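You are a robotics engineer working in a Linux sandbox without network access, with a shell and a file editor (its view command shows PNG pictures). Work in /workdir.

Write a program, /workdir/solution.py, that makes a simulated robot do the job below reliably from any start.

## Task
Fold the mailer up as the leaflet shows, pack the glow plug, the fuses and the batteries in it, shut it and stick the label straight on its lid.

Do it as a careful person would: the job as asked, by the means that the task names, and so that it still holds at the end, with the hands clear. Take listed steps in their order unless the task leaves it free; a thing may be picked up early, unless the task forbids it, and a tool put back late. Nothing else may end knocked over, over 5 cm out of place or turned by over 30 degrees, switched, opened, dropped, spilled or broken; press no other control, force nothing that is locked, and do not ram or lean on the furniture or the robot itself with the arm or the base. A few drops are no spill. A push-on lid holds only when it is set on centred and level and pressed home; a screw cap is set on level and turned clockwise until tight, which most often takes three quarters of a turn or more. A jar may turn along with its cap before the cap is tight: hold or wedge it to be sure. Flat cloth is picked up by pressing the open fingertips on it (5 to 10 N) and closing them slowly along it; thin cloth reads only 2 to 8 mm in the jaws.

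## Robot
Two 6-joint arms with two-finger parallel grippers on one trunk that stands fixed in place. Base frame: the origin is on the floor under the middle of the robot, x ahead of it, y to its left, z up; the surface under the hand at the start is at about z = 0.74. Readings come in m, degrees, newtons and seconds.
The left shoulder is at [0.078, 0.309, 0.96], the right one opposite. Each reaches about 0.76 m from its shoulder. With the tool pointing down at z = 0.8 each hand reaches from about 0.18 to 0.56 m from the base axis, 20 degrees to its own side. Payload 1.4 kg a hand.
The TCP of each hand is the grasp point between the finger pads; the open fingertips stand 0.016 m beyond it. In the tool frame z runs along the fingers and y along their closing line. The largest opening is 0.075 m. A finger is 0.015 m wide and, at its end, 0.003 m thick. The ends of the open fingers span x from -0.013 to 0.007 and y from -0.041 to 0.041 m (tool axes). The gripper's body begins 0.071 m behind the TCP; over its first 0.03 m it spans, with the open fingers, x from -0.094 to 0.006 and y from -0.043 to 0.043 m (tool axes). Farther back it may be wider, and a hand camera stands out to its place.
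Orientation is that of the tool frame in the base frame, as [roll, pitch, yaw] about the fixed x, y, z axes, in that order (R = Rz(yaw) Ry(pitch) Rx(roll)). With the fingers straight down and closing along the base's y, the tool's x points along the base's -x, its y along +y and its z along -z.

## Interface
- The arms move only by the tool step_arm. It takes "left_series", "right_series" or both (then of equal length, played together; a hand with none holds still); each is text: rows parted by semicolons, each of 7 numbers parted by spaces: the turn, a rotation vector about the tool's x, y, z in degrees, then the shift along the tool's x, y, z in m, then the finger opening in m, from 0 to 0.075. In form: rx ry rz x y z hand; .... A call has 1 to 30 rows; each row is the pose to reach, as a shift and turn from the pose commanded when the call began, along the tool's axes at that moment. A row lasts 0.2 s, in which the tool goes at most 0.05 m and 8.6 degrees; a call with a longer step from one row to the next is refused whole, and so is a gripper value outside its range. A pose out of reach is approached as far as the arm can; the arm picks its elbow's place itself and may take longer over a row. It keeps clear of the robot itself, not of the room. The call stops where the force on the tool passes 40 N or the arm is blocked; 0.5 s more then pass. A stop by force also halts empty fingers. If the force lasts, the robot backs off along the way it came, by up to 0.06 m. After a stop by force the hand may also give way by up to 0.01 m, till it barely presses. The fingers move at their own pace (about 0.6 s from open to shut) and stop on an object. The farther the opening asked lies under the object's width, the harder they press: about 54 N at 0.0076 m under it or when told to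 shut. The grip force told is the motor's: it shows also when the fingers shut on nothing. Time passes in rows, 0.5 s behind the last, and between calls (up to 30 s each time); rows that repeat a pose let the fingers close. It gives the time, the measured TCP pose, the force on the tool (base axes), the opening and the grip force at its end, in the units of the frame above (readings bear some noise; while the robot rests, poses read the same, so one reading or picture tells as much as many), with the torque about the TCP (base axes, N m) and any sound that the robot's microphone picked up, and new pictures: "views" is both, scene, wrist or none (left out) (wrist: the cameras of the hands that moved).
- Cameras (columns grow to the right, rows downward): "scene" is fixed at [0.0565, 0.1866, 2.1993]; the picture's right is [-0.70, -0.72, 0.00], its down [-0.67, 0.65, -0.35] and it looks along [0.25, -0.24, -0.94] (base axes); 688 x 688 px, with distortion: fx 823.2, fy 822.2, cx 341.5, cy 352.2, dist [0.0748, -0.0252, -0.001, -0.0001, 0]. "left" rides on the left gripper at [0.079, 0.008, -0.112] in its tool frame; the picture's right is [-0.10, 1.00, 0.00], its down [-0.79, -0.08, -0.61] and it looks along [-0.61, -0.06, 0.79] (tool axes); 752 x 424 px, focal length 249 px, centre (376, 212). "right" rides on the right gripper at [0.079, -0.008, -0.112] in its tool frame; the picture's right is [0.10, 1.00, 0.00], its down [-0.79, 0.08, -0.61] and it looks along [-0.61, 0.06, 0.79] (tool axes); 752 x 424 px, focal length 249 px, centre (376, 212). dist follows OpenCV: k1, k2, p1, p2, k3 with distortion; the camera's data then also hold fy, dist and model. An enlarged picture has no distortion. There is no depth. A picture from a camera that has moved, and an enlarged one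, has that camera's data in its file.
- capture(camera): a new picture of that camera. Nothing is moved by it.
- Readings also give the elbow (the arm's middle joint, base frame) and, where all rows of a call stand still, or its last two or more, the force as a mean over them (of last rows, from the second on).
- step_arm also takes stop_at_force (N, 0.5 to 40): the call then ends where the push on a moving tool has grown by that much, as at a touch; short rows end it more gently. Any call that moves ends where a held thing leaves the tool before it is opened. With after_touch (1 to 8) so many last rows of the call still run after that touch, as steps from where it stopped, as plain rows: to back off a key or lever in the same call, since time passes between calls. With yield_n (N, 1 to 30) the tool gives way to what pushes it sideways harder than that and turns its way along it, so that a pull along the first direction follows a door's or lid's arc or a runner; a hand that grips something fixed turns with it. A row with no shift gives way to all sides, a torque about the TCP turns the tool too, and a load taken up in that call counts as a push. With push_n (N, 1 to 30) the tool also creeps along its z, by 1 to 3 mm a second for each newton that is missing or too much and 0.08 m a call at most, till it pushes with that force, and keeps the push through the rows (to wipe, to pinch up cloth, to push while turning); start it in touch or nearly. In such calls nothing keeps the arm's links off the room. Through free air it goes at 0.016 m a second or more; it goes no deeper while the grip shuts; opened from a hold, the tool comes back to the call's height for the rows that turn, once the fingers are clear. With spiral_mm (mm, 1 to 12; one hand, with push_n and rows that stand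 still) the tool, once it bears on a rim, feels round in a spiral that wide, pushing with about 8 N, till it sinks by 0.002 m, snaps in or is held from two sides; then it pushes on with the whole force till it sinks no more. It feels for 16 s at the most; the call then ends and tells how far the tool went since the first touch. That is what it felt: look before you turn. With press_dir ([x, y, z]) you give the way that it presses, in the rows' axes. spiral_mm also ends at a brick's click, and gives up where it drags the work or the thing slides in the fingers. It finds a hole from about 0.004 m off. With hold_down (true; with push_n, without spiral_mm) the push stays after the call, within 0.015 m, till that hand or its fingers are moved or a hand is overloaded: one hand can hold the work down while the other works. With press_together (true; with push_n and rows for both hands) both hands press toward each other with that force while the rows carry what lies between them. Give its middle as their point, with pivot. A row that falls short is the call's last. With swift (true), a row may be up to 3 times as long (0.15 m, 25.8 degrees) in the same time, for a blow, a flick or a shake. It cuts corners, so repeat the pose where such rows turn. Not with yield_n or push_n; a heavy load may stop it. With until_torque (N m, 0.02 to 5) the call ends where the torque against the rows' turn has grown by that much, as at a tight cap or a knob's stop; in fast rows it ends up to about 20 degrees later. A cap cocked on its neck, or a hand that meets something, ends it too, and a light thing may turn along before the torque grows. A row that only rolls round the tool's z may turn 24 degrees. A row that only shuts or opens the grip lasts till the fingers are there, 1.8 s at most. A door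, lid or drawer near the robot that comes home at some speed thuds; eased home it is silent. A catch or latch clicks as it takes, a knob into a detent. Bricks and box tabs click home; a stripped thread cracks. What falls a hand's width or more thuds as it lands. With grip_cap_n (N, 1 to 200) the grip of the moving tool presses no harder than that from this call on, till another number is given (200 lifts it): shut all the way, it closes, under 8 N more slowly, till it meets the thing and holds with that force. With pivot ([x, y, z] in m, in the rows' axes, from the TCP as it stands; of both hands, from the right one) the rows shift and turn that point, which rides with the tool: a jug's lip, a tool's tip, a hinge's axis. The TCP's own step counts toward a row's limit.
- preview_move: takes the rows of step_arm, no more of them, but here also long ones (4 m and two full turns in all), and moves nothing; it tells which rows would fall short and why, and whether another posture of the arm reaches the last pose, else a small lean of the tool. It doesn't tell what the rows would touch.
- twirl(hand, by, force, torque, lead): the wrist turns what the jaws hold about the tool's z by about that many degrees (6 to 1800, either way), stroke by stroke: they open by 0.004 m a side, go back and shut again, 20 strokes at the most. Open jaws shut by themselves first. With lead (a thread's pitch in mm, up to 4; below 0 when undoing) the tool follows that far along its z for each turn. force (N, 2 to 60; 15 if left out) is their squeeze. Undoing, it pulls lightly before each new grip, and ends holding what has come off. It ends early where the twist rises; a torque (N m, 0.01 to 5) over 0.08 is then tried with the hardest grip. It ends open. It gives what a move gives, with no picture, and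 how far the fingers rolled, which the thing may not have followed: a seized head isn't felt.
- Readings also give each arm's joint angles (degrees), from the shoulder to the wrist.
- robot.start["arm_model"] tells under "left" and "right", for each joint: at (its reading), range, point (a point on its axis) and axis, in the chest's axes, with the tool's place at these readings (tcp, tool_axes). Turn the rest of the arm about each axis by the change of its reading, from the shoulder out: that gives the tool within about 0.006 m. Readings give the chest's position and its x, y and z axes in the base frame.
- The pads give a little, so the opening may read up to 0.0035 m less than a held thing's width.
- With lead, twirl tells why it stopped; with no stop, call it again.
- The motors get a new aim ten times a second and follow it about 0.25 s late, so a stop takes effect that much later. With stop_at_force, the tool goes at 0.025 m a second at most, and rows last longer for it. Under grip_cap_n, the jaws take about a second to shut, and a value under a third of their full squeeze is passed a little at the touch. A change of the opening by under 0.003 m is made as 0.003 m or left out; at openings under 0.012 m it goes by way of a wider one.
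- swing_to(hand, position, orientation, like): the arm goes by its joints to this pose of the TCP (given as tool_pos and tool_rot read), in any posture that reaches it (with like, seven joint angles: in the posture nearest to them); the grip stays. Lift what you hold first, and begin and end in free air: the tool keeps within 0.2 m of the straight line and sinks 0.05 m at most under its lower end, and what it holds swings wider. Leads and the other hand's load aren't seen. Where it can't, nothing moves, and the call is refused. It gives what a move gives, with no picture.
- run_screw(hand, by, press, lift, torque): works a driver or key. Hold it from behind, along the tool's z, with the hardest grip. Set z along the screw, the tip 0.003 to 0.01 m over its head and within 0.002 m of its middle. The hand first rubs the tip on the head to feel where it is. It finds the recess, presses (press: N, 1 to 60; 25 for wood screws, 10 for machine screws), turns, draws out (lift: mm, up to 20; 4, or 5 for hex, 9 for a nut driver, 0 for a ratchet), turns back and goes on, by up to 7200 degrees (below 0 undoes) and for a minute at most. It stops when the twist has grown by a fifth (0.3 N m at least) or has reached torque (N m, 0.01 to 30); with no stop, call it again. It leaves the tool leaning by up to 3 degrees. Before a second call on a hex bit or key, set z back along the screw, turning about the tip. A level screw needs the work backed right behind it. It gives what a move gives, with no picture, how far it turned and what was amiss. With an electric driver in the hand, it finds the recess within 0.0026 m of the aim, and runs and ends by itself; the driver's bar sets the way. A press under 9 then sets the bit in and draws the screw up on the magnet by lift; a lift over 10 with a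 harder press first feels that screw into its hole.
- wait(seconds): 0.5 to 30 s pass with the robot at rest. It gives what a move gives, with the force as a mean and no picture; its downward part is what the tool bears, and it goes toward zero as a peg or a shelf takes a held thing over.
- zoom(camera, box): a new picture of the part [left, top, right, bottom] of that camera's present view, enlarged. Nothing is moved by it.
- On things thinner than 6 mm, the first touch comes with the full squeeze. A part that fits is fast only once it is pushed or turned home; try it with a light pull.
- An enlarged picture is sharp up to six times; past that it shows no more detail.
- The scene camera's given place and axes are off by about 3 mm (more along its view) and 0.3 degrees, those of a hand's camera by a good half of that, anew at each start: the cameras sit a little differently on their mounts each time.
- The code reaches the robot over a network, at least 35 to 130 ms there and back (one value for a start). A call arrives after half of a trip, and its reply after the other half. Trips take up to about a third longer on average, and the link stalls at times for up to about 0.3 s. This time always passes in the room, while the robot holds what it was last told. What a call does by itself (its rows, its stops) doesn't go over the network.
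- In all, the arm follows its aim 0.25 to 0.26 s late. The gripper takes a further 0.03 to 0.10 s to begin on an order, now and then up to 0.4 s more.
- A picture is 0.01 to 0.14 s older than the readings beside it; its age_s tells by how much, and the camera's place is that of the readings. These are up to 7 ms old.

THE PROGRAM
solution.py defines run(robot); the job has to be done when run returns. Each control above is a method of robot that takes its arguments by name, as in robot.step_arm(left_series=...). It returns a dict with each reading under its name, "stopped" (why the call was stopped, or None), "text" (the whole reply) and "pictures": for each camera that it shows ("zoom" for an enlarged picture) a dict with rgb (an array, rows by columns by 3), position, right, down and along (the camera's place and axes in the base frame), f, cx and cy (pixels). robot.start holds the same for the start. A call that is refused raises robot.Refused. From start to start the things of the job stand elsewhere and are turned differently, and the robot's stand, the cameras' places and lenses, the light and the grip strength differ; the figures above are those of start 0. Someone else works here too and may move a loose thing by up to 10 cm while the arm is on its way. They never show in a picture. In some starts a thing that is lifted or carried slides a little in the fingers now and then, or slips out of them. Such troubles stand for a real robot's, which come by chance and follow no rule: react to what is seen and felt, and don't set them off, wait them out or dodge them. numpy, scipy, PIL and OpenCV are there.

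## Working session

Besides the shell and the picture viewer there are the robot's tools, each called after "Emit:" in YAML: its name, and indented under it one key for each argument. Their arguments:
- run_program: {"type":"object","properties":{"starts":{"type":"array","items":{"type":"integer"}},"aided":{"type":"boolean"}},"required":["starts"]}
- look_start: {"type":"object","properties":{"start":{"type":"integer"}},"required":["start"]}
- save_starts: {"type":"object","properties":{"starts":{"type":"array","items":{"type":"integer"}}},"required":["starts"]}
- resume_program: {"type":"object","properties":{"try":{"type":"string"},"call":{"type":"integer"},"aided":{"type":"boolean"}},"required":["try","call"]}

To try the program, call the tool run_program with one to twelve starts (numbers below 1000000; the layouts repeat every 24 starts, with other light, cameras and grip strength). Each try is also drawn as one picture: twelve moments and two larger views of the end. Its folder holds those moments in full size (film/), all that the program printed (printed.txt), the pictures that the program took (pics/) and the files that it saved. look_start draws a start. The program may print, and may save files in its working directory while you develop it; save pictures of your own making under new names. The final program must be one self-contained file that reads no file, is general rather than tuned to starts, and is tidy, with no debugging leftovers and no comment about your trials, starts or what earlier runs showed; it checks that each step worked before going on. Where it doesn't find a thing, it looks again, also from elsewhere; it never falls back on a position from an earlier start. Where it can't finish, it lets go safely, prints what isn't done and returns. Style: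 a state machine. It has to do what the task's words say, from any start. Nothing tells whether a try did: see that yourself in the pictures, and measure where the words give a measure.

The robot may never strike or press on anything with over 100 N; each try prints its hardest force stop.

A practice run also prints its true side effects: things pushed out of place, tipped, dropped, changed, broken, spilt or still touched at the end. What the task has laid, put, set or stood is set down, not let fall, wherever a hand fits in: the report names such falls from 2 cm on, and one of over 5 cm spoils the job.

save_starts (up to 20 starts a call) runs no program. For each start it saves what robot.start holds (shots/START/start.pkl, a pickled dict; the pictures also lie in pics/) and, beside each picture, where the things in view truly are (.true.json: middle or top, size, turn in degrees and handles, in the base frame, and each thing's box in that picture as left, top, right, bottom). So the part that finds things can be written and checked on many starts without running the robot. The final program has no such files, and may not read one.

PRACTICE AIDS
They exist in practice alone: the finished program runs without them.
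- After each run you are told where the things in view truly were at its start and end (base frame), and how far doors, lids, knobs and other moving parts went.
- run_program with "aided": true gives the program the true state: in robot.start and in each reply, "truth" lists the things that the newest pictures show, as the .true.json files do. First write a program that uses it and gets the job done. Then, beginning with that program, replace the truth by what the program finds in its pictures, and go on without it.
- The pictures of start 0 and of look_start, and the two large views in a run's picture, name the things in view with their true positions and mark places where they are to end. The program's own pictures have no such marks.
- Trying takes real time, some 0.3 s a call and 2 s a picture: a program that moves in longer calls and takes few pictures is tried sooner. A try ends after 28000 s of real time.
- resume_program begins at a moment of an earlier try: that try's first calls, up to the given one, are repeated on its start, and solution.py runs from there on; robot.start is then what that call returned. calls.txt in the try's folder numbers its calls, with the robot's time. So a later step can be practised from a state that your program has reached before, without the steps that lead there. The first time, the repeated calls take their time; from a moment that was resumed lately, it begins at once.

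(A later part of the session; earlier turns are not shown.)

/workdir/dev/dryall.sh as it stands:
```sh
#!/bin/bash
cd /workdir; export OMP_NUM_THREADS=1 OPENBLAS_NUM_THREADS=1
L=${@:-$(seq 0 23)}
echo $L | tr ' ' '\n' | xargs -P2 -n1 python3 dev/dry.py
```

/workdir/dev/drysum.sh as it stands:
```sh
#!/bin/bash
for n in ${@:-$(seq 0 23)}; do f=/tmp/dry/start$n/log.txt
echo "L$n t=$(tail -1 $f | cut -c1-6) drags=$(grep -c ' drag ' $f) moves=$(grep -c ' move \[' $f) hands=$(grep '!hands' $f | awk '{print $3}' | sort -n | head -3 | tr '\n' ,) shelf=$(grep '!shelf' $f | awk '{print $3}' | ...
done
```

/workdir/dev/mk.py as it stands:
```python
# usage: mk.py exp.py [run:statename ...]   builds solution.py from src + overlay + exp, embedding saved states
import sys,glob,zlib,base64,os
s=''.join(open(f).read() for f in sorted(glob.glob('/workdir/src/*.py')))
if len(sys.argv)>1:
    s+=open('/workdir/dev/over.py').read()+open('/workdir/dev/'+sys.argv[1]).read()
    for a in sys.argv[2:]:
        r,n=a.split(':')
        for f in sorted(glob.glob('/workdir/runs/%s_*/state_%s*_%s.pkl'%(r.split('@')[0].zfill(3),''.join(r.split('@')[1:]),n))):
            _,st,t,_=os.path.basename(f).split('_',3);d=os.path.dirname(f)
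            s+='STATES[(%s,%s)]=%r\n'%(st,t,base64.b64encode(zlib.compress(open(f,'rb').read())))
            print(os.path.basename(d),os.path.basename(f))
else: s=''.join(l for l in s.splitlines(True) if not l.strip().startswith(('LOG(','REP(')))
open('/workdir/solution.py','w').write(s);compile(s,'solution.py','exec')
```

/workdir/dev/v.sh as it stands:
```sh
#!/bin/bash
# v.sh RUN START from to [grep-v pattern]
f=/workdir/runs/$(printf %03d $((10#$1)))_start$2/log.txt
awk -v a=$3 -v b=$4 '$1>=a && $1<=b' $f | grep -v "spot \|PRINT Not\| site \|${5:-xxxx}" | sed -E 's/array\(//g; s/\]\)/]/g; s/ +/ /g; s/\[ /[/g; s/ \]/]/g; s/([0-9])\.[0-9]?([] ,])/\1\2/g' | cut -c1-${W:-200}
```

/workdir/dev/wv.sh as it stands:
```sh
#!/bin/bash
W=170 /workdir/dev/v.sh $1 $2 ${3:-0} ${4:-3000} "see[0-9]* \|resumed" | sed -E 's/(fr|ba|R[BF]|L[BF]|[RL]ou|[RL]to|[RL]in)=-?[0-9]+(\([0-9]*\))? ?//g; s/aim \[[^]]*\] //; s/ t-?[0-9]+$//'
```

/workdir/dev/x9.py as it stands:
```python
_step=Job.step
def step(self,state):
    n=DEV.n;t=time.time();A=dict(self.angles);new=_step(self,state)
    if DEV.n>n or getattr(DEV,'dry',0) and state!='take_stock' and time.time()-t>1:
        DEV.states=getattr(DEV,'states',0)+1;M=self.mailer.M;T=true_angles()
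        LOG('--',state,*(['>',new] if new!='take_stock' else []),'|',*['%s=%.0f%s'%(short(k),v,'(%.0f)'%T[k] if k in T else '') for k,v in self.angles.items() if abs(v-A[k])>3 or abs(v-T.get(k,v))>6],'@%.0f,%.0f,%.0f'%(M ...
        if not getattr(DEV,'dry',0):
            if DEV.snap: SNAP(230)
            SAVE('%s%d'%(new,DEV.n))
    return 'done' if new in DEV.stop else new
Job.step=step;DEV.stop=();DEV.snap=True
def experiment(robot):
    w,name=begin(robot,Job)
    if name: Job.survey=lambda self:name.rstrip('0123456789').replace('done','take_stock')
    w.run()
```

```bash
cd /workdir && python3 dev/mk.py x9.py >/dev/null; cp solution.py /tmp/sol_dry.py; grep -n "solution\|src" dev/dry.py | head -5; (dev/dryall.sh > /tmp/dryall.out 2>&1 &) ; sed -n '/def pinch/,/def touch/p;/def prise/,$p' src/40_skills.py
```

```text
1:# runs solution.py against a kinematic stand-in (no physics; looks are skipped)
5:    G={};exec(compile(open('/workdir/solution.py').read(),'solution.py','exec'),G);DEV=G['DEV']
    def pinch(self, arm, T, depth=45, force=30):
        """Takes a panel between the fingers."""
        self.rig.play(Path(arm).grip(30).to(self.at(shifted(T, -T[:3, 2] * depth)), rows=2).to(self.at(T), step=15))
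        self.rig.settle(arm, self.at(T), 2.5)
        self.rig.play(Path(arm).grip(0).dwell(3), grip_cap_n=force)
        REP('pinched', arm)
        if arm.width < 1:
            raise Trouble('the fingers missed the card')

    def unpinch(self, arm):
        path = Path(arm).to(arm.true_pose(), rows=2).grip(30).dwell(3)
        self.rig.play(path.by(-path.pose[:3, 2] * 60), grip_cap_n=200)

    def clamp(self, arm, sign):
        """Takes hold of the front and the back wall by the ears at one side, and draws them nearly upright."""
        bias = 1
        for _ in range(6):
            walls = np.array([self.angles[name] for name in WALLS])
            reach = next((r for r in range(35, 45) if on_ears(self.angles, sign, r)[1] < OPEN), 45)
            path = Path(arm)
            for t in np.r_[0, 0, np.linspace(0, 1, 9)]:
                T, opening = on_ears({**self.angles, **dict(zip(WALLS, walls + t * (CLAMPED + 2 - walls)))}, sign, reach)
                above = not path.rows
                path.grip(opening).to(self.at(shifted(T, [0, bias, 10 * above])), -UP * min(18, 2 * len(path.rows)), rows=1 + 2 * above)
            self.rig.play(path.dwell())
            self.mailer.expect(dict.fromkeys(WALLS, CLAMPED), UNSURE)
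            self.look()
            REP('clamped r%d est %.1f %.1f' % (reach, self.angles['front'], self.angles['back']), arm)
            front, back = (self.angles[name] for name in WALLS)
            if reach < 39 and abs(front - back) < 7 and abs(front + back - 2 * CLAMPED) < 14:
                return
            bias += np.clip(0.25 * (front - back), -2.5, 2.5) * (reach < 39)
            self.rig.play(self.up(arm, 80))
            self.mailer.expect({name: min(self.angles[name], 76) for name in WALLS}, 6)
            self.look()
        raise Trouble('the front and the back wall do not come upright')

    def set_walls(self, move, goal):
        """The holding hand takes the front and the back wall from where they were last seen to this angle."""
        holder, wanted = self.hand[-move.sign], dict.fromkeys(WALLS, goal)
        if move.holding == 'pinch':
            self.rig.play(Path(holder).by(NO_FORCE, force=self.way([0, goal - 90, -16]), rows=2))
            return
        now, then = (ear_spots(angles, -move.sign) for angles in (self.angles, {**self.angles, **wanted}))
        spans = [(back - front)[1:] for front, back in (now, then)]
        R = turn(np.array([np.clip(bearing(spans[1]) - bearing(spans[0]), -6, 6), 0, 0]))
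        T = self.at(pose(then.mean(0) - R @ now.mean(0), R) @ inv(self.mailer.M) @ holder.forward(holder.aim))
        change = np.linalg.norm(spans[1]) - np.linalg.norm(spans[0])
        LOG('   set_walls roll %.1f change %.1f' % (bearing(spans[1]) - bearing(spans[0]), change))
        opening = max(holder.opening + change * (abs(change) > 1.5), 13)
        self.rig.play(Path(holder).grip(opening).to(T, holder.force, rows=3).dwell())
        self.mailer.expect(wanted, 5)

    def withdraw(self, height, *arms):
        self.rig.play(*[self.up(arm, height) for arm in arms])
        self.look()

    def touch(self, move):
    def prise(self, move):
        """Presses on the card, draws the other finger in to a flat panel's edge, and tips the hand back."""
        arm, bend = self.hand[move.sign], move.bend
        self.park(self.other(arm))
        self.approach(50, (arm, bend.first))
        T, rest = self.at(bend.first), bend.left_at(move.goal)
        self.rig.play(Path(arm).grip(OPEN).to(shifted(T, UP * 8), rows=3))
        self.rig.settle(arm, shifted(T, UP * 8))
        for _ in range(4):
            self.rig.play(Path(arm).to(T, -UP * 2, rows=2).to(T, -UP * 16, rows=3).dwell())
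            self.rig.play(Path(arm).grip(OPEN - 13).dwell(3), grip_cap_n=25)
            REP('prise', arm)
            bend.first, bend.width = pose(self.where(arm)[:3, 3], bend.first[:3, :3]), arm.width
            path = Path(arm).grip(40).dwell(2)
            for angle in np.linspace(bend.start, move.goal, 8)[1:]:
                path.to(self.at(bend.pose(angle)), -UP * 18)
            self.rig.play(path.dwell(2), grip_cap_n=9)
            REP('prised', arm)
            if arm.width > 48:      # the edge has not slipped from the finger
                break
            self.rig.play(Path(arm).by(NO_FORCE, force=-UP * 6).grip(OPEN).dwell(3))
        self.mailer.expect({bend.crease: rest}, UNSURE)
        self.rig.play(Path(arm).to(self.at(bend.pose(rest)), -UP * 4).grip(OPEN).dwell(2))
        self.rig.play(Path(arm).by(self.way(AWAY[bend.panel]) * 4).by(UP * 60), grip_cap_n=200)
        self.look()

    def roll(self, move):
        """Raises a side, rolls it in between the front and the back wall, and draws its tabs into their slots."""
        arm, roll = self.hand[move.sign], move.bend
        self.touch(move)
        self.rig.play(self.follow(arm, roll, roll.start, 90))
        self.set_walls(move, 88)
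        self.rig.play(self.follow(arm, roll, 90, 155))
        if any(self.curl(move, goal) for goal in (88, 86.5, 89)):
            self.rig.play(self.follow(arm, roll, 220, move.goal).dwell())
            REP('rolled', arm)
            self.set_walls(move, 90.5)
            self.mailer.expect({roll.crease: 57, roll.top: 50, roll.panel: 62}, UNSURE)
            self.lock(arm, move.sign)
        else:
            self.mailer.expect({roll.crease: min(50, self.angles[roll.crease]), roll.top: 45, roll.panel: 15}, UNSURE)
        self.rig.play(self.up(arm, 80 if self.tabs[move.sign] else 125))
        REP('up', arm)
        self.let_off(move)

    def curl(self, move, goal):
        """Turns the inner wall down between the front and the back wall, set to this angle. Tells whether it has passed.

        If these lean in, it lands on them; if they lean out, their ears stand in its way.
        """
        arm, roll = self.hand[move.sign], move.bend
        for _ in range(2):
            self.mailer.expect({name: roll.angles(155)[name] for name in (roll.crease, roll.top, roll.panel)}, 10)
            self.mailer.expect({SIDES[move.sign] + ear: 90 for ear in (' front ear', ' back ear')}, 5)
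            self.look()
            REP('at155 est %.1f %.1f' % (self.angles['front'], self.angles['back']), arm, self.hand[-move.sign])
            if self.angles[roll.crease] < 70:
                return False
            if max(abs(self.angles[name] - goal) for name in WALLS) < 2:
                break
            self.set_walls(move, goal)
        self.rig.play(self.follow(arm, roll, 155, 220).dwell(2))
        REP('curled', arm)
        if self.where(arm)[2, 3] < roll.pose(220)[2, 3] + 13:
            return True
        self.rig.play(Path(arm).grip(roll.opening(155)).to(self.at(roll.pose(155)), rows=4))
        return False

    def lock(self, arm, sign):
        """Fingers astride a rolled side work at it until its tabs click home, and open."""
        place = np.minimum(arm.true_pose()[:3, 3], [np.inf, np.inf, 20])
        for pinch in (8, 6, 10, 5, 8):
            self.squeeze(arm, sign, place)
            if 4 < arm.width < 11:
                self.mailer.expect(double_wall(sign), 0)
                if self.tabs[sign] + self.rig.clicks < 2:
                    self.draw_down(arm, pinch)
            if arm.width < 4 or self.rig.clicks:
                break
            path = Path(arm).to(arm.true_pose()).grip(arm.width + 6).dwell()
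            self.rig.play(path.by(UP * (20 - path.pose[2, 3]), step=5).dwell() if path.pose[2, 3] > 27 else path)
        self.count_tabs(sign)
        self.rig.play(Path(arm).to(arm.true_pose(), rows=2).grip(arm.width + 22).dwell(2), grip_cap_n=200)

    def count_tabs(self, sign):
        """Puts the clicks down to a side's tabs. Two of them lock it, and two locked sides the walls between them."""
        self.tabs[sign] += self.rig.clicks
        self.rig.clicks = 0
        if self.tabs[sign]:
            self.mailer.know(double_wall(sign), 3 * (self.tabs[sign] < 2))
        if min(self.tabs[1], self.tabs[-1]) >= 2:
            self.mailer.know(dict.fromkeys(WALLS, 90), 0)

    def squeeze(self, arm, sign, place):
        """Shuts a double wall. The hand rocks outward meanwhile, which lifts the tabs over the base."""
        inward, outward, upright = (pose(place, self.way(leaning(31, lean, sign))) for lean in (-7, 4, 0))
        self.rig.play(Path(arm).to(inward, step=10).grip(0).dwell(2).to(outward, rows=3).dwell().to(upright).dwell(), grip_cap_n=25)
        REP('squeezed', arm)

    def draw_down(self, arm, pinch):
        """Grips a shut double wall so lightly that the fingers slide down it, and take the inner wall along."""
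        self.rig.play(Path(arm).to(arm.true_pose()).grip(arm.width + 4).dwell())
        self.rig.play(Path(arm).grip(0).dwell(4), grip_cap_n=pinch)
        REP('regripped %d' % pinch, arm)
        self.rig.play(Path(arm).by(-UP * 2, force=-UP * 21, rows=5).dwell())
        REP('slid', arm)

    def seat(self, arm, sign, y):
        """Presses a double wall down by its top, which drives its tabs home."""
        T = standing(leaning(28, 0, sign), sign * 88.5, y, WALL + 1)
        self.approach(85, (arm, T))
        self.hold(arm, T, 18)
        self.rig.play(Path(arm).dwell(3))
        self.count_tabs(sign)
        self.withdraw(85, arm)

    def relock(self, arm, sign):
        """Takes a double wall between the fingers again, and works at its tabs."""
        T = pose([sign * 88, 0, 20], leaning(31, 0, sign))
        self.approach(85, (arm, T))
        self.rig.play(Path(arm).grip(36).dwell(3).to(self.at(T), step=15))
        self.lock(arm, sign)
        self.withdraw(90, arm)

    def crease_flap(self, arm, holder, sign):
        """Takes the flap between the fingers and turns it over as far as the wrist allows."""
        def grasp(lid, flap):
            return self.at(on_flap({**self.angles, 'lid': lid, 'flap': flap}, sign))

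        def through(*stages):
            path = Path(arm)
            for lid, flap in between(stages):
                path.to(grasp(lid, flap))
            return path

        T = on_flap(self.angles, sign)
        self.approach(80, (arm, shifted(T, -T[:3, 2] * 55)), (holder, on_wall(-sign)))
        self.hold(holder, on_wall(-sign), 20)
        start = self.angles['lid'], self.angles['flap']
        self.pinch(arm, on_flap(self.angles, sign), 52)
        far = next((flap for flap in range(104, 60, -2) if arm.solve(grasp(-14, flap + 4), arm.aim)[1] < 1), 60)
        self.rig.play(through(start, (-14, far)).dwell(2))
        REP('turned %d' % far, arm)
        self.rig.wait(2)
        self.rig.play(through((-14, far), (0, KEPT * far)))
        self.unpinch(arm)
        self.mailer.expect({'flap': KEPT * far, 'lid': 0}, UNSURE)
        self.withdraw(90, holder)

    def astride(self, arm, sign, panel, *stages):
        """The path through stages of lid angle, flap angle, the hand's lean, its opening, and its push along the lid and down."""
        path = Path(arm)
        for lid, flap, lean, opening, along, down in between(stages):
            T = on_corner({**self.angles, 'lid': lid, 'flap': flap}, sign, lean, opening, panel)
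            path.grip(opening).to(self.at(T), self.way([0, sin(lid), -cos(lid)]) * along - UP * down)
        return path

    def tuck(self, arm, holder, sign):
        """Pinches the corner of lid and flap, and brings it down so that the flap goes in behind the front wall."""
        def over(height):
            return shifted(on_corner(self.angles, sign, 11 + height / 3, 50, 'flap'), UP * height)

        held = on_wall(-sign, 44)
        self.approach(85, (arm, over(30)), (holder, held))
        self.hold(holder, held, HOLD + 4)
        lid, flap = self.angles['lid'], self.angles['flap']
        self.rig.play(Path(arm).grip(50).to(self.at(over(15)), rows=3))
        self.rig.settle(arm, self.at(over(15)), 2)
        self.rig.play(Path(arm).to(self.at(over(0)), -UP, rows=2))
        REP('landed', arm)
        low = 76, FLAP_STOP, 42, 39, 3.5, 3
        lids = np.maximum([5, 8, 14, 24, 45], lid - np.array([4, 7, 8, 6, 0]))
        leans = np.interp(lids, [5, 14, 24, 45, 76], [10, 3, 0, 15, 42])
        stages = zip(lids, (flap + 15, 95, FLAP_STOP, FLAP_STOP, FLAP_STOP), leans, (50, 50, 44, 39, 39), (5, 6, 7, 7, 5), (0, 0, 0, 0, 1))
        self.rig.play(self.astride(arm, sign, 'flap', (lid, flap, 11, 50, 1, 0), *stages, low), grip_cap_n=15)
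        REP('over', arm)
        if gap(arm.true_pose(), arm.forward(arm.aim))[0] > 25:
            self.wings_enough = max(self.wings_enough, min(self.angles[side + ' wing'] for side in SIDES.values()) + 3)
            raise Trouble('a wing does not go in')
        self.rig.play(self.up(holder, 110))
        self.rig.play(self.astride(arm, sign, 'lid', low, (77, 105, 18, 42, 0, 3), (80, 95, 15, 58, 0, 4), (91, 90, 15, 58, 0, 14)).dwell(3), grip_cap_n=200)
        self.rig.play(self.up(arm, 140))
        self.mailer.expect({'lid': 88, 'flap': 90}, UNSURE)
        self.review()

    def passable(self, arm, poses):
        """These poses, up to the first in which a hand cannot work on the mailer."""
        def fits(T):
            home, X = arm.points[0] - T[:3, 3], arm.body(T, UPPER_POINTS)
            return (abs(wrap(bearing(T[:3, 0]) - bearing(home))) < 120 and np.linalg.norm(home[:2]) < 575
                    and X[:, 2].min() > 15 and shelf_distance(X) > 30 and self.room(arm.body(T)) > 12
                    and all(arm.posture(step) is not None for step in (T, raised(T, 90))))

        return list(takewhile(fits, poses))

    def trail(self, arm, spot, course):
        """The poses in which a fingertip can follow a spot of the mailer along a course, as far as it can."""
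        places, best = [apply(M, spot) for M in course], []
        places = list(takewhile(lambda place: place[0] > self.near and np.linalg.norm((place - arm.points[0])[:2]) < 590, places))
        if len(places) < 2:
            return best
        home = bearing(arm.points[0] - places[0])
        for lean, camera in product((22, 36, 10, 50), (0, 50 * arm.side, -50 * arm.side, 95 * arm.side, -95 * arm.side)):
            poses = [standing(attitude(home + camera, (home, lean)), *place) for place in places]
            if len(best) < len(poses) and self.passable(arm, [poses[len(best)]]) and self.clearance(arm, poses[:1], UPPER_POINTS) > 12:
                best = max(best, self.passable(arm, poses), key=len)
        return best

    def land(self, *tracks):
        """Sets shut fingers down, with care, at the starts of their tracks, and presses."""
        self.rig.play(*[Path(arm).grip(0).to(shifted(track[0], UP * 12), rows=3) for arm, track in tracks])
        for arm, track in tracks:
            self.rig.settle(arm, shifted(track[0], UP * 12), 2)
        self.rig.play(*[Path(arm).to(track[0], -UP * 2, rows=2).to(track[0], -UP * DRAG, rows=3).dwell() for arm, track in tracks])
        LOG('landed', *[((arm.true_pose() - track[0])[:3, 3], arm.felt) for arm, track in tracks])

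    def haul(self, *tracks, down=0.0):
        """Hands follow their tracks in step, pressing down with this force, and make up for their lag in the end."""
        paths = [Path(arm) for arm, _ in tracks]
        for path, (_, track) in zip(paths, tracks):
            for A, B in zip(track, track[1:]):
                step = (B - A)[:3, 3]
                path.to(B, down * (0.5 * step / max(np.linalg.norm(step), 8) - UP), 45, rows=2)
        self.rig.play(*[path.dwell() for path in paths])
        for _ in range(2):
            lags = [(arm, (track[-1] - arm.true_pose())[:3, 3] * [1, 1, 0]) for arm, track in tracks]
            REP('hauling lag %s' % [round(np.linalg.norm(lag)) for _, lag in lags], *[arm for arm, _ in lags])
            if not 5 < max(np.linalg.norm(lag) for _, lag in lags) < 40:
                break
            self.rig.play(*[Path(arm).by(lag, force=arm.force, rows=2).dwell() for arm, lag in lags])

    def lift_off(self, *arms):
        """Hands that have slid something relax where they are, and rise."""
        self.rig.play(*[Path(arm).to(arm.true_pose(), rows=3).by(UP * 80) for arm in arms])

    def reach_for(self, *tracks):
        """Takes hands above the starts of their tracks. Tells whether the mailer still lies where it did, and the tracks as they now lie."""
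        before = self.mailer.M
        self.approach(90, *[(arm, inv(before) @ track[0]) for arm, track in tracks])
        if max(gap(before, self.mailer.M)) > 20:
            return []
        return [(arm, [self.at(inv(before) @ T) for T in track]) for arm, track in tracks]

    def steer(self, course):
        """Takes the mailer by its front wall along a course of poses, as far as one grip reaches."""
        tracks = [(arm, self.passable(arm, [M @ on_front(self.angles, camera, 18, 15) for M in course]))
                  for camera in (0, 180) for arm in self.nearest_first()]
        arm, track = longest(tracks)
        G = inv(course[0]) @ track[0]
        self.park(self.other(arm), beyond=track)
        if self.reach_for((arm, track)):
            self.pinch(arm, G, force=20)
            held, start = shifted(G, (self.where(arm) - G)[:3, 3] * [1, 1, 0]), arm.true_pose()
            self.haul((arm, [M @ held for M in course[:len(track)]]))
            self.mailer.follow(held[:3, 3], arm.true_pose()[:3, 3], turn_of((arm.true_pose() @ inv(start))[:3, :3])[2])
            self.unpinch(arm)
            self.look()

    def slide(self, course):
        """Slides the mailer along a straight course with a fingertip, as far as it reaches."""
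        spots = sorted(flat_spots(self.angles), key=lambda spot: np.linalg.norm(spot - MIDDLE[:3, 3]))[:6]
        arm, track = longest((arm, self.trail(arm, spot, course)) for spot in spots for arm in self.nearest_first())
        self.park(self.other(arm), beyond=track)
        self.drag_mailer((arm, track))

    def swivel(self, course):
        """Turns the mailer along a course with a fingertip of each hand, as far as they reach."""
        def clear(ends):
            lines = [np.linspace(arm.points[0], T[:3, 3], 12)[:, :2] for arm, T in zip(arms, ends)]
            return apart(*lines) > 170 and apart(*[arm.body(T) for arm, T in zip(arms, ends)]) > 60

        def leverage(steps):
            return (len(steps) - 1) * gap(*steps[0])[0] if steps else 0

        arms, best = (self.left, self.right), []
        pairs = product(*[[self.trail(arm, spot, course[:9]) for spot in flat_spots(self.angles)] for arm in arms])
        for steps in sorted((list(zip(*pair)) for pair in pairs), key=leverage, reverse=True):
            if leverage(steps) > leverage(best):
                best = max(best, list(takewhile(clear, steps)), key=leverage)
        if not best:
            raise Trouble('the mailer is out of reach')
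        self.drag_mailer(*zip(arms, zip(*best)))

    def drag_mailer(self, *tracks):
        """Fingertips drag the mailer along their tracks. It slips a little under them."""
        LOG('tracks', *[(arm.name, (inv(self.mailer.M) @ track[0])[:2, 3], track[0][:2, 3], track[-1][:2, 3], len(track), round(bearing(track[0][:3, 0])), round(np.degrees(np.arccos(-track[0][2, 2])))) for arm, track in tracks])
        if tracks := self.reach_for(*tracks):
            self.land(*tracks)
            before = np.array([arm.true_pose()[:3, 3] for arm, _ in tracks])
            self.haul(*tracks, down=DRAG)
            after = before + 0.8 * ([arm.true_pose()[:3, 3] for arm, _ in tracks] - before)
            twist = wrap(bearing(after[-1] - after[0]) - bearing(before[-1] - before[0]))
            self.mailer.follow(apply(inv(self.mailer.M), before.mean(0)), after.mean(0), twist)
            LOG('hauled', self.mailer.x[24:27], true_place())
            self.lift_off(*[arm for arm, _ in tracks])
            self.look()
```

```bash
cd /workdir && sed -i "s#open('/workdir/solution.py')#open('/tmp/sol_dry.py')#" dev/dry.py && sed -i 's#^L=#cp solution.py /tmp/sol_dry.py; L=#' dev/dryall.sh && python3 dev/mk.py x9.py 112@121:take_stock901
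```

```text
112_start121 state_121_13129_take_stock901.pkl
```

Emit:
resume_program:
  try: "112_start121"
  call: 901
  aided: true

```text
start 121: the program ran to its end; ended at 1444 s after 90 calls; force stops 0; side effects: none; picture: runs/124_start121/film.png
truly, at the start (base frame, m): mailer middle [0.558, 0.131, 0.741], turned 53.0 degrees; glow plug middle [0.566, 0.414, 0.749], turned 141.0 degrees; mailer inside top [0.554, 0.133, 0.743], turned 53.0 degrees; fuses middle [0.433, 0.421, 0.748], turned 69.0 degrees; batteries middle [0.298, 0.352, 0.748], turned 57.0 degrees; label middle [0.406, -0.225, 0.815], turned -120.0 degrees; mailer tuck flap middle [0.358, 0.281, 0.741], turned to -0.0 degrees (shut 90.0, open 0.0); mailer lid middle [0.422, 0.233, 0.741], turned to -0.0 degrees (shut 90.0, open 0.0); mailer left lid wing middle [0.359, 0.15, 0.741], turned to 0.0 degrees (shut 90.0, open 0.0); mailer left inner wall middle [0.446, -0.018, 0.741], turned to 0.0 degrees (shut 90.0, open 0.0); mailer left back ear middle [0.421, 0.089, 0.741], turned to 0.0 degrees (shut 90.0, open 0.0); mailer left wall top middle [0.465, 0.007, 0.741], turned to 0.0 degrees (shut 90.0, open 0.0); mailer left outer wall middle [0.484, 0.033, 0.741], turned to -0.0 degrees (shut 90.0, open 0.0); mailer right lid wing middle [0.483, 0.316, 0.741], turned to 0.0 degrees (shut 90.0, open 0.0); mailer back wall middle [0.489, 0.182, 0.741], turned to -0.0 degrees (shut 90.0, open 0.0); label feeder middle [0.441, -0.245, 0.777], turned -120.0 degrees
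truly, at the end (base frame, m): label middle [0.434, -0.001, 0.799], turned -87.0 degrees; label feeder middle [0.441, -0.245, 0.777], turned -121.0 degrees; mailer left wall top middle [0.43, 0.086, 0.8], turned to 86.8 degrees (shut 90.0, open 0.0); mailer right wall top middle [0.435, -0.094, 0.8], turned to 82.7 degrees (shut 90.0, open 0.0); mailer right front ear middle [0.403, -0.095, 0.769], turned to 89.5 degrees (shut 90.0, open 0.0); mailer left front ear middle [0.398, 0.085, 0.769], turned to 89.5 degrees (shut 90.0, open 0.0); mailer left outer wall middle [0.43, 0.09, 0.771], turned to 89.5 degrees (shut 90.0, open 0.0); mailer right outer wall middle [0.435, -0.097, 0.771], turned to 89.6 degrees (shut 90.0, open 0.0); mailer left inner wall middle [0.43, 0.082, 0.771], turned to 92.5 degrees (shut 90.0, open 0.0); mailer right inner wall middle [0.435, -0.09, 0.772], turned to 96.5 degrees (shut 90.0, open 0.0); mailer left lid wing middle [0.431, 0.074, 0.776], turned to 100.0 degrees (shut 90.0, open 0.0); mailer right lid wing middle [0.435, -0.083, 0.776], turned to 98.1 degrees (shut 90.0, open 0.0); mailer front wall middle [0.376, -0.005, 0.77], turned to 89.4 degrees (shut 90.0, open 0.0); mailer tuck flap middle [0.379, -0.005, 0.769], turned to 88.0 degrees (shut 90.0, open 0.0); mailer lid middle [0.433, -0.004, 0.797], turned to 91.5 degrees (shut 90.0, open 0.0); mailer back wall middle [0.489, -0.002, 0.771], turned to 90.9 degrees (shut 90.0, open 0.0)
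truly, parts that move: mailer tuck flap turns from 90 (shut) to 0 (open) degrees: -0 at the start, -0 to 116.2 on the way, 88 at the end; mailer lid turns from 90 (shut) to 0 (open) degrees: -0 at the start, -0 to 91.5 on the way, 91.5 at the end; mailer left lid wing turns from 90 (shut) to 0 (open) degrees: 0 at the start, 0 to 100.2 on the way, 100 at the end; mailer left inner wall turns from 90 (shut) to 0 (open) degrees: 0 at the start, 0 to 92.5 on the way, 92.5 at the end; mailer left back ear turns from 90 (shut) to 0 (open) degrees: 0 at the start, 0 to 0 on the way, 0 at the end; mailer left wall top turns from 90 (shut) to 0 (open) degrees: 0 at the start, 0 to 86.8 on the way, 86.8 at the end; mailer left outer wall turns from 90 (shut) to 0 (open) degrees: -0 at the start, -0 to 90.4 on the way, 89.5 at the end; mailer right lid wing turns from 90 (shut) to 0 (open) degrees: 0 at the start, 0 to 98.2 on the way, 98.1 at the end
```

```bash
cd /workdir && dev/wv.sh 124 121 | grep -v '!card\|pinched' | head -40; dev/drysum.sh 2>/dev/null | head -24
```

```text
1325 hold l [-122 -63 3] F [0 1 9] | fl=54 Rwi=98 Lwi=100 @431,1,-90
1328 landed r [-16 58 195] F [2 -5 -1] w 50 | fl=56 Rwi=98 Lwi=100 @431,1,-90
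1333 STOPPED stopped in row 12 (right hand): the held thing left the tool; the commanded pose is now the measured one
1335 over r [-13 -26 75] F [0 -1 5] w 37 | li=72 fl=102 Rwi=98 Lwi=100 @448,-1,-91
1347 RESYNC left 0 [14 1 11]
1350 RESYNC right 1 [-1 -0 1]
1352 -- shut_lid | li=93 fl=90(88) @431,-4,-89 @434,-3,-88 t0 c925
1352 label plan (np.float64(23.845802554177922), (0, 20, 45))
1375 ('astride', [0, -18, -2], 53, ([406, -225, 815], -120, 0))
1378 ('taken', [1, -25, 3], 14.200000000000001, ([406, -225, 820], -120, 7))
1380 ('shut', [1, -22, 7], 0, ([409, -226, 825], -121, 0))
1384 peeled 0 ('peeled', [-2, -70, 103], 0, ([361, -193, 897], -120, 50))
1385 -- peel_label | @431,-4,-89 @434,-3,-88 t0 c946
1407 laid r [0 -22 66] F [1 0 2] | li=92 fl=88 Rwi=98 Lwi=100 @433,-4,-88
1412 hold l [-7 33 63] F [-0 0 5] | li=92 fl=88 Rwi=98 Lwi=100 @433,-4,-88
1415 -- lay_label | fl=109(88) @427,-4,-89 @432,-4,-88 t0 c969
1427 hold r [71 -4 63] F [1 -1 16] | li=92 fl=88 Rwi=98 Lwi=100 @432,-4,-88
1430 hold l [3 34 63] F [0 0 6] | li=92 Rwi=98 Lwi=100 @432,-4,-88
1433 wiped l [2 -45 60] F [1 1 5] | li=92 fl=88 Rwi=98 Lwi=100 @432,-4,-88
1437 on lid left ([-5 , 3, 59], np.float64(-1.1131297422658697))
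1437 -- smooth_label | fl=109(88) @423,-5,-88 @433,-4,-88 t0 c986
1443 -- finish > done | @424,-4,-88 @433,-4,-88 t0 c991
L0 t=773.6  drags=4 moves=10 hands= shelf= 
L1 t=732.2  drags=3 moves=8 hands=15,19,19, shelf= 
L2 t=759.2  drags=5 moves=9 hands=23,23, shelf= 
L3 t=378.2  drags=0 moves=0 hands= shelf= 369.8 PRINT Stopped: moving the cartons: it does not succeed
L4 t=382.6  drags=2 moves=0 hands= shelf= 373.6 PRINT Stopped: moving the cartons: it does not succeed
L5 t=444.6  drags=6 moves=6 hands=24, shelf= 
L6 t=379.6  drags=1 moves=0 hands= shelf= 369.8 PRINT Stopped: moving the cartons: it does not succeed
L7 t= 23.2  drags=1 moves=2 hands= shelf= 
L8 t=715.6  drags=2 moves=8 hands=13,18,24, shelf=9,9, 
L9 t=722.6  drags=2 moves=8 hands=13,23, shelf= 
L10 t=739.6  drags=3 moves=9 hands=13,14,20, shelf=4,7, 
L11 t=742.6  drags=3 moves=9 hands=16,17,18, shelf= 
L12 t=735.6  drags=3 moves=8 hands= shelf= 
L13 t=771.8  drags=4 moves=10 hands=11,20, shelf= 
L14 t=699.0  drags=2 moves=6 hands=22, shelf= 
L15 t=733.8  drags=2 moves=9 hands=21, shelf= 
L16 t=686.2  drags=1 moves=6 hands= shelf= 
L17 t=654.6  drags=1 moves=4 hands=18, shelf= 
L18 t=725.4  drags=3 moves=7 hands=5,17,24, shelf= 
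L19 t=706.4  drags=2 moves=7 hands=17, shelf= 
L20 t=772.4  drags=3 moves=11 hands=20, shelf= 
L21 t=679.8  drags=2 moves=5 hands=13, shelf= 
L22 t=734.4  drags=3 moves=8 hands=11,18,23, shelf= 
L23 t=706.2  drags=3 moves=5 hands=7,18,24, shelf= 
```

```bash
cd /workdir; ls; ls dev; pgrep -af dry | head; cat dev/dryall.sh; cat dev/drysum.sh; dev/drysum.sh 2>&1 | cut -c1-220
```

```text
dev
fit
obs
old
pics
runs
shots
solution.py
src
start0
a.png
an3.py
an4.py
an6.py
b.png
b.sh
cal.pkl
chk.py
dry.py
dryall.sh
dryr.py
drysum.sh
e1.py
e2.py
e3.py
e4.py
e5.py
e6.py
e7.py
e8.py
e9.py
ed.py
elb.sh
harv.py
k.py
ld.py
lg.sh
lga.sh
lgb.sh
lib.py
m0.png
m1.png
m2.png
m3.png
mk.py
mont.py
ob.py
ob2.py
off.py
ov.sh
over.py
pic.py
r1.py
rect.py
replay.py
rmap.py
rolls.sh
rv.sh
sheet.py
t.sh
t1.py
t10.py
t11.py
t12.py
t13.py
t14.py
t15.py
t16.py
t17.py
t18.py
t19.py
t2.py
t20.py
t21.py
t22.py
t23.py
t24.py
t25.py
t26.py
t27.py
t28.py
t29.py
t3.py
t30.py
t31.py
t32.py
t33.py
t34.py
t35.py
t36.py
t37.py
t38.py
t39.py
t4.py
t40.py
t41.py
t42.py
t43.py
t44.py
t45.py
t46.py
t5.py
t6.py
t7.py
t8.py
t9.py
tr.sh
v.sh
vis.py
vt.py
w.sh
warn.py
wv.sh
x1.py
x10.py
x11.py
x12.py
x13.py
x14.py
x15.py
x16.py
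x17.py
x18.py
x19.py
x2.py
x20.py
x21.py
x22.py
x23.py
x24.py
x3.py
x4.py
x5.py
x6.py
x7.py
x8.py
x9.py
18695 /bin/bash dev/dryall.sh
18703 xargs -P2 -n1 python3 dev/dry.py
#!/bin/bash
cd /workdir; export OMP_NUM_THREADS=1 OPENBLAS_NUM_THREADS=1
cp solution.py /tmp/sol_dry.py; L=${@:-$(seq 0 23)}
echo $L | tr ' ' '\n' | xargs -P2 -n1 python3 dev/dry.py
#!/bin/bash
for n in ${@:-$(seq 0 23)}; do f=/tmp/dry/start$n/log.txt
echo "L$n t=$(tail -1 $f | cut -c1-6) drags=$(grep -c ' drag ' $f) moves=$(grep -c ' move \[' $f) hands=$(grep '!hands' $f | awk '{print $3}' | sort -n | head -3 | tr '\n' ,) shelf=$(grep '!shelf' $f | awk '{print $3}' | sort -n | head -2| tr '\n' ,) $(grep -e TROUBLE -e TRACE -e Stopped $f | cut -c1-200 | sort -k2 -u | head -3)"
done
L0 t=773.6  drags=4 moves=10 hands= shelf= 
L1 t=732.2  drags=3 moves=8 hands=15,19,19, shelf= 
L2 t=759.2  drags=5 moves=9 hands=23,23, shelf= 
L3 t=378.2  drags=0 moves=0 hands= shelf= 369.8 PRINT Stopped: moving the cartons: it does not succeed
L4 t=382.6  drags=2 moves=0 hands= shelf= 373.6 PRINT Stopped: moving the cartons: it does not succeed
L5 t=732.2  drags=6 moves=8 hands=24, shelf= 
L6 t=379.6  drags=1 moves=0 hands= shelf= 369.8 PRINT Stopped: moving the cartons: it does not succeed
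L7 t=352.2  drags=1 moves=7 hands=13,20, shelf= 
L8 t= 72.6  drags=0 moves=0 hands= shelf= 
L9 t=722.6  drags=2 moves=8 hands=13,23, shelf= 
L10 t=739.6  drags=3 moves=9 hands=13,14,20, shelf=4,7, 
L11 t=742.6  drags=3 moves=9 hands=16,17,18, shelf= 
L12 t=735.6  drags=3 moves=8 hands= shelf= 
L13 t=771.8  drags=4 moves=10 hands=11,20, shelf= 
L14 t=699.0  drags=2 moves=6 hands=22, shelf= 
L15 t=733.8  drags=2 moves=9 hands=21, shelf= 
L16 t=686.2  drags=1 moves=6 hands= shelf= 
L17 t=654.6  drags=1 moves=4 hands=18, shelf= 
L18 t=725.4  drags=3 moves=7 hands=5,17,24, shelf= 
L19 t=706.4  drags=2 moves=7 hands=17, shelf= 
L20 t=772.4  drags=3 moves=11 hands=20, shelf= 
L21 t=679.8  drags=2 moves=5 hands=13, shelf= 
L22 t=734.4  drags=3 moves=8 hands=11,18,23, shelf= 
L23 t=706.2  drags=3 moves=5 hands=7,18,24, shelf= 
```

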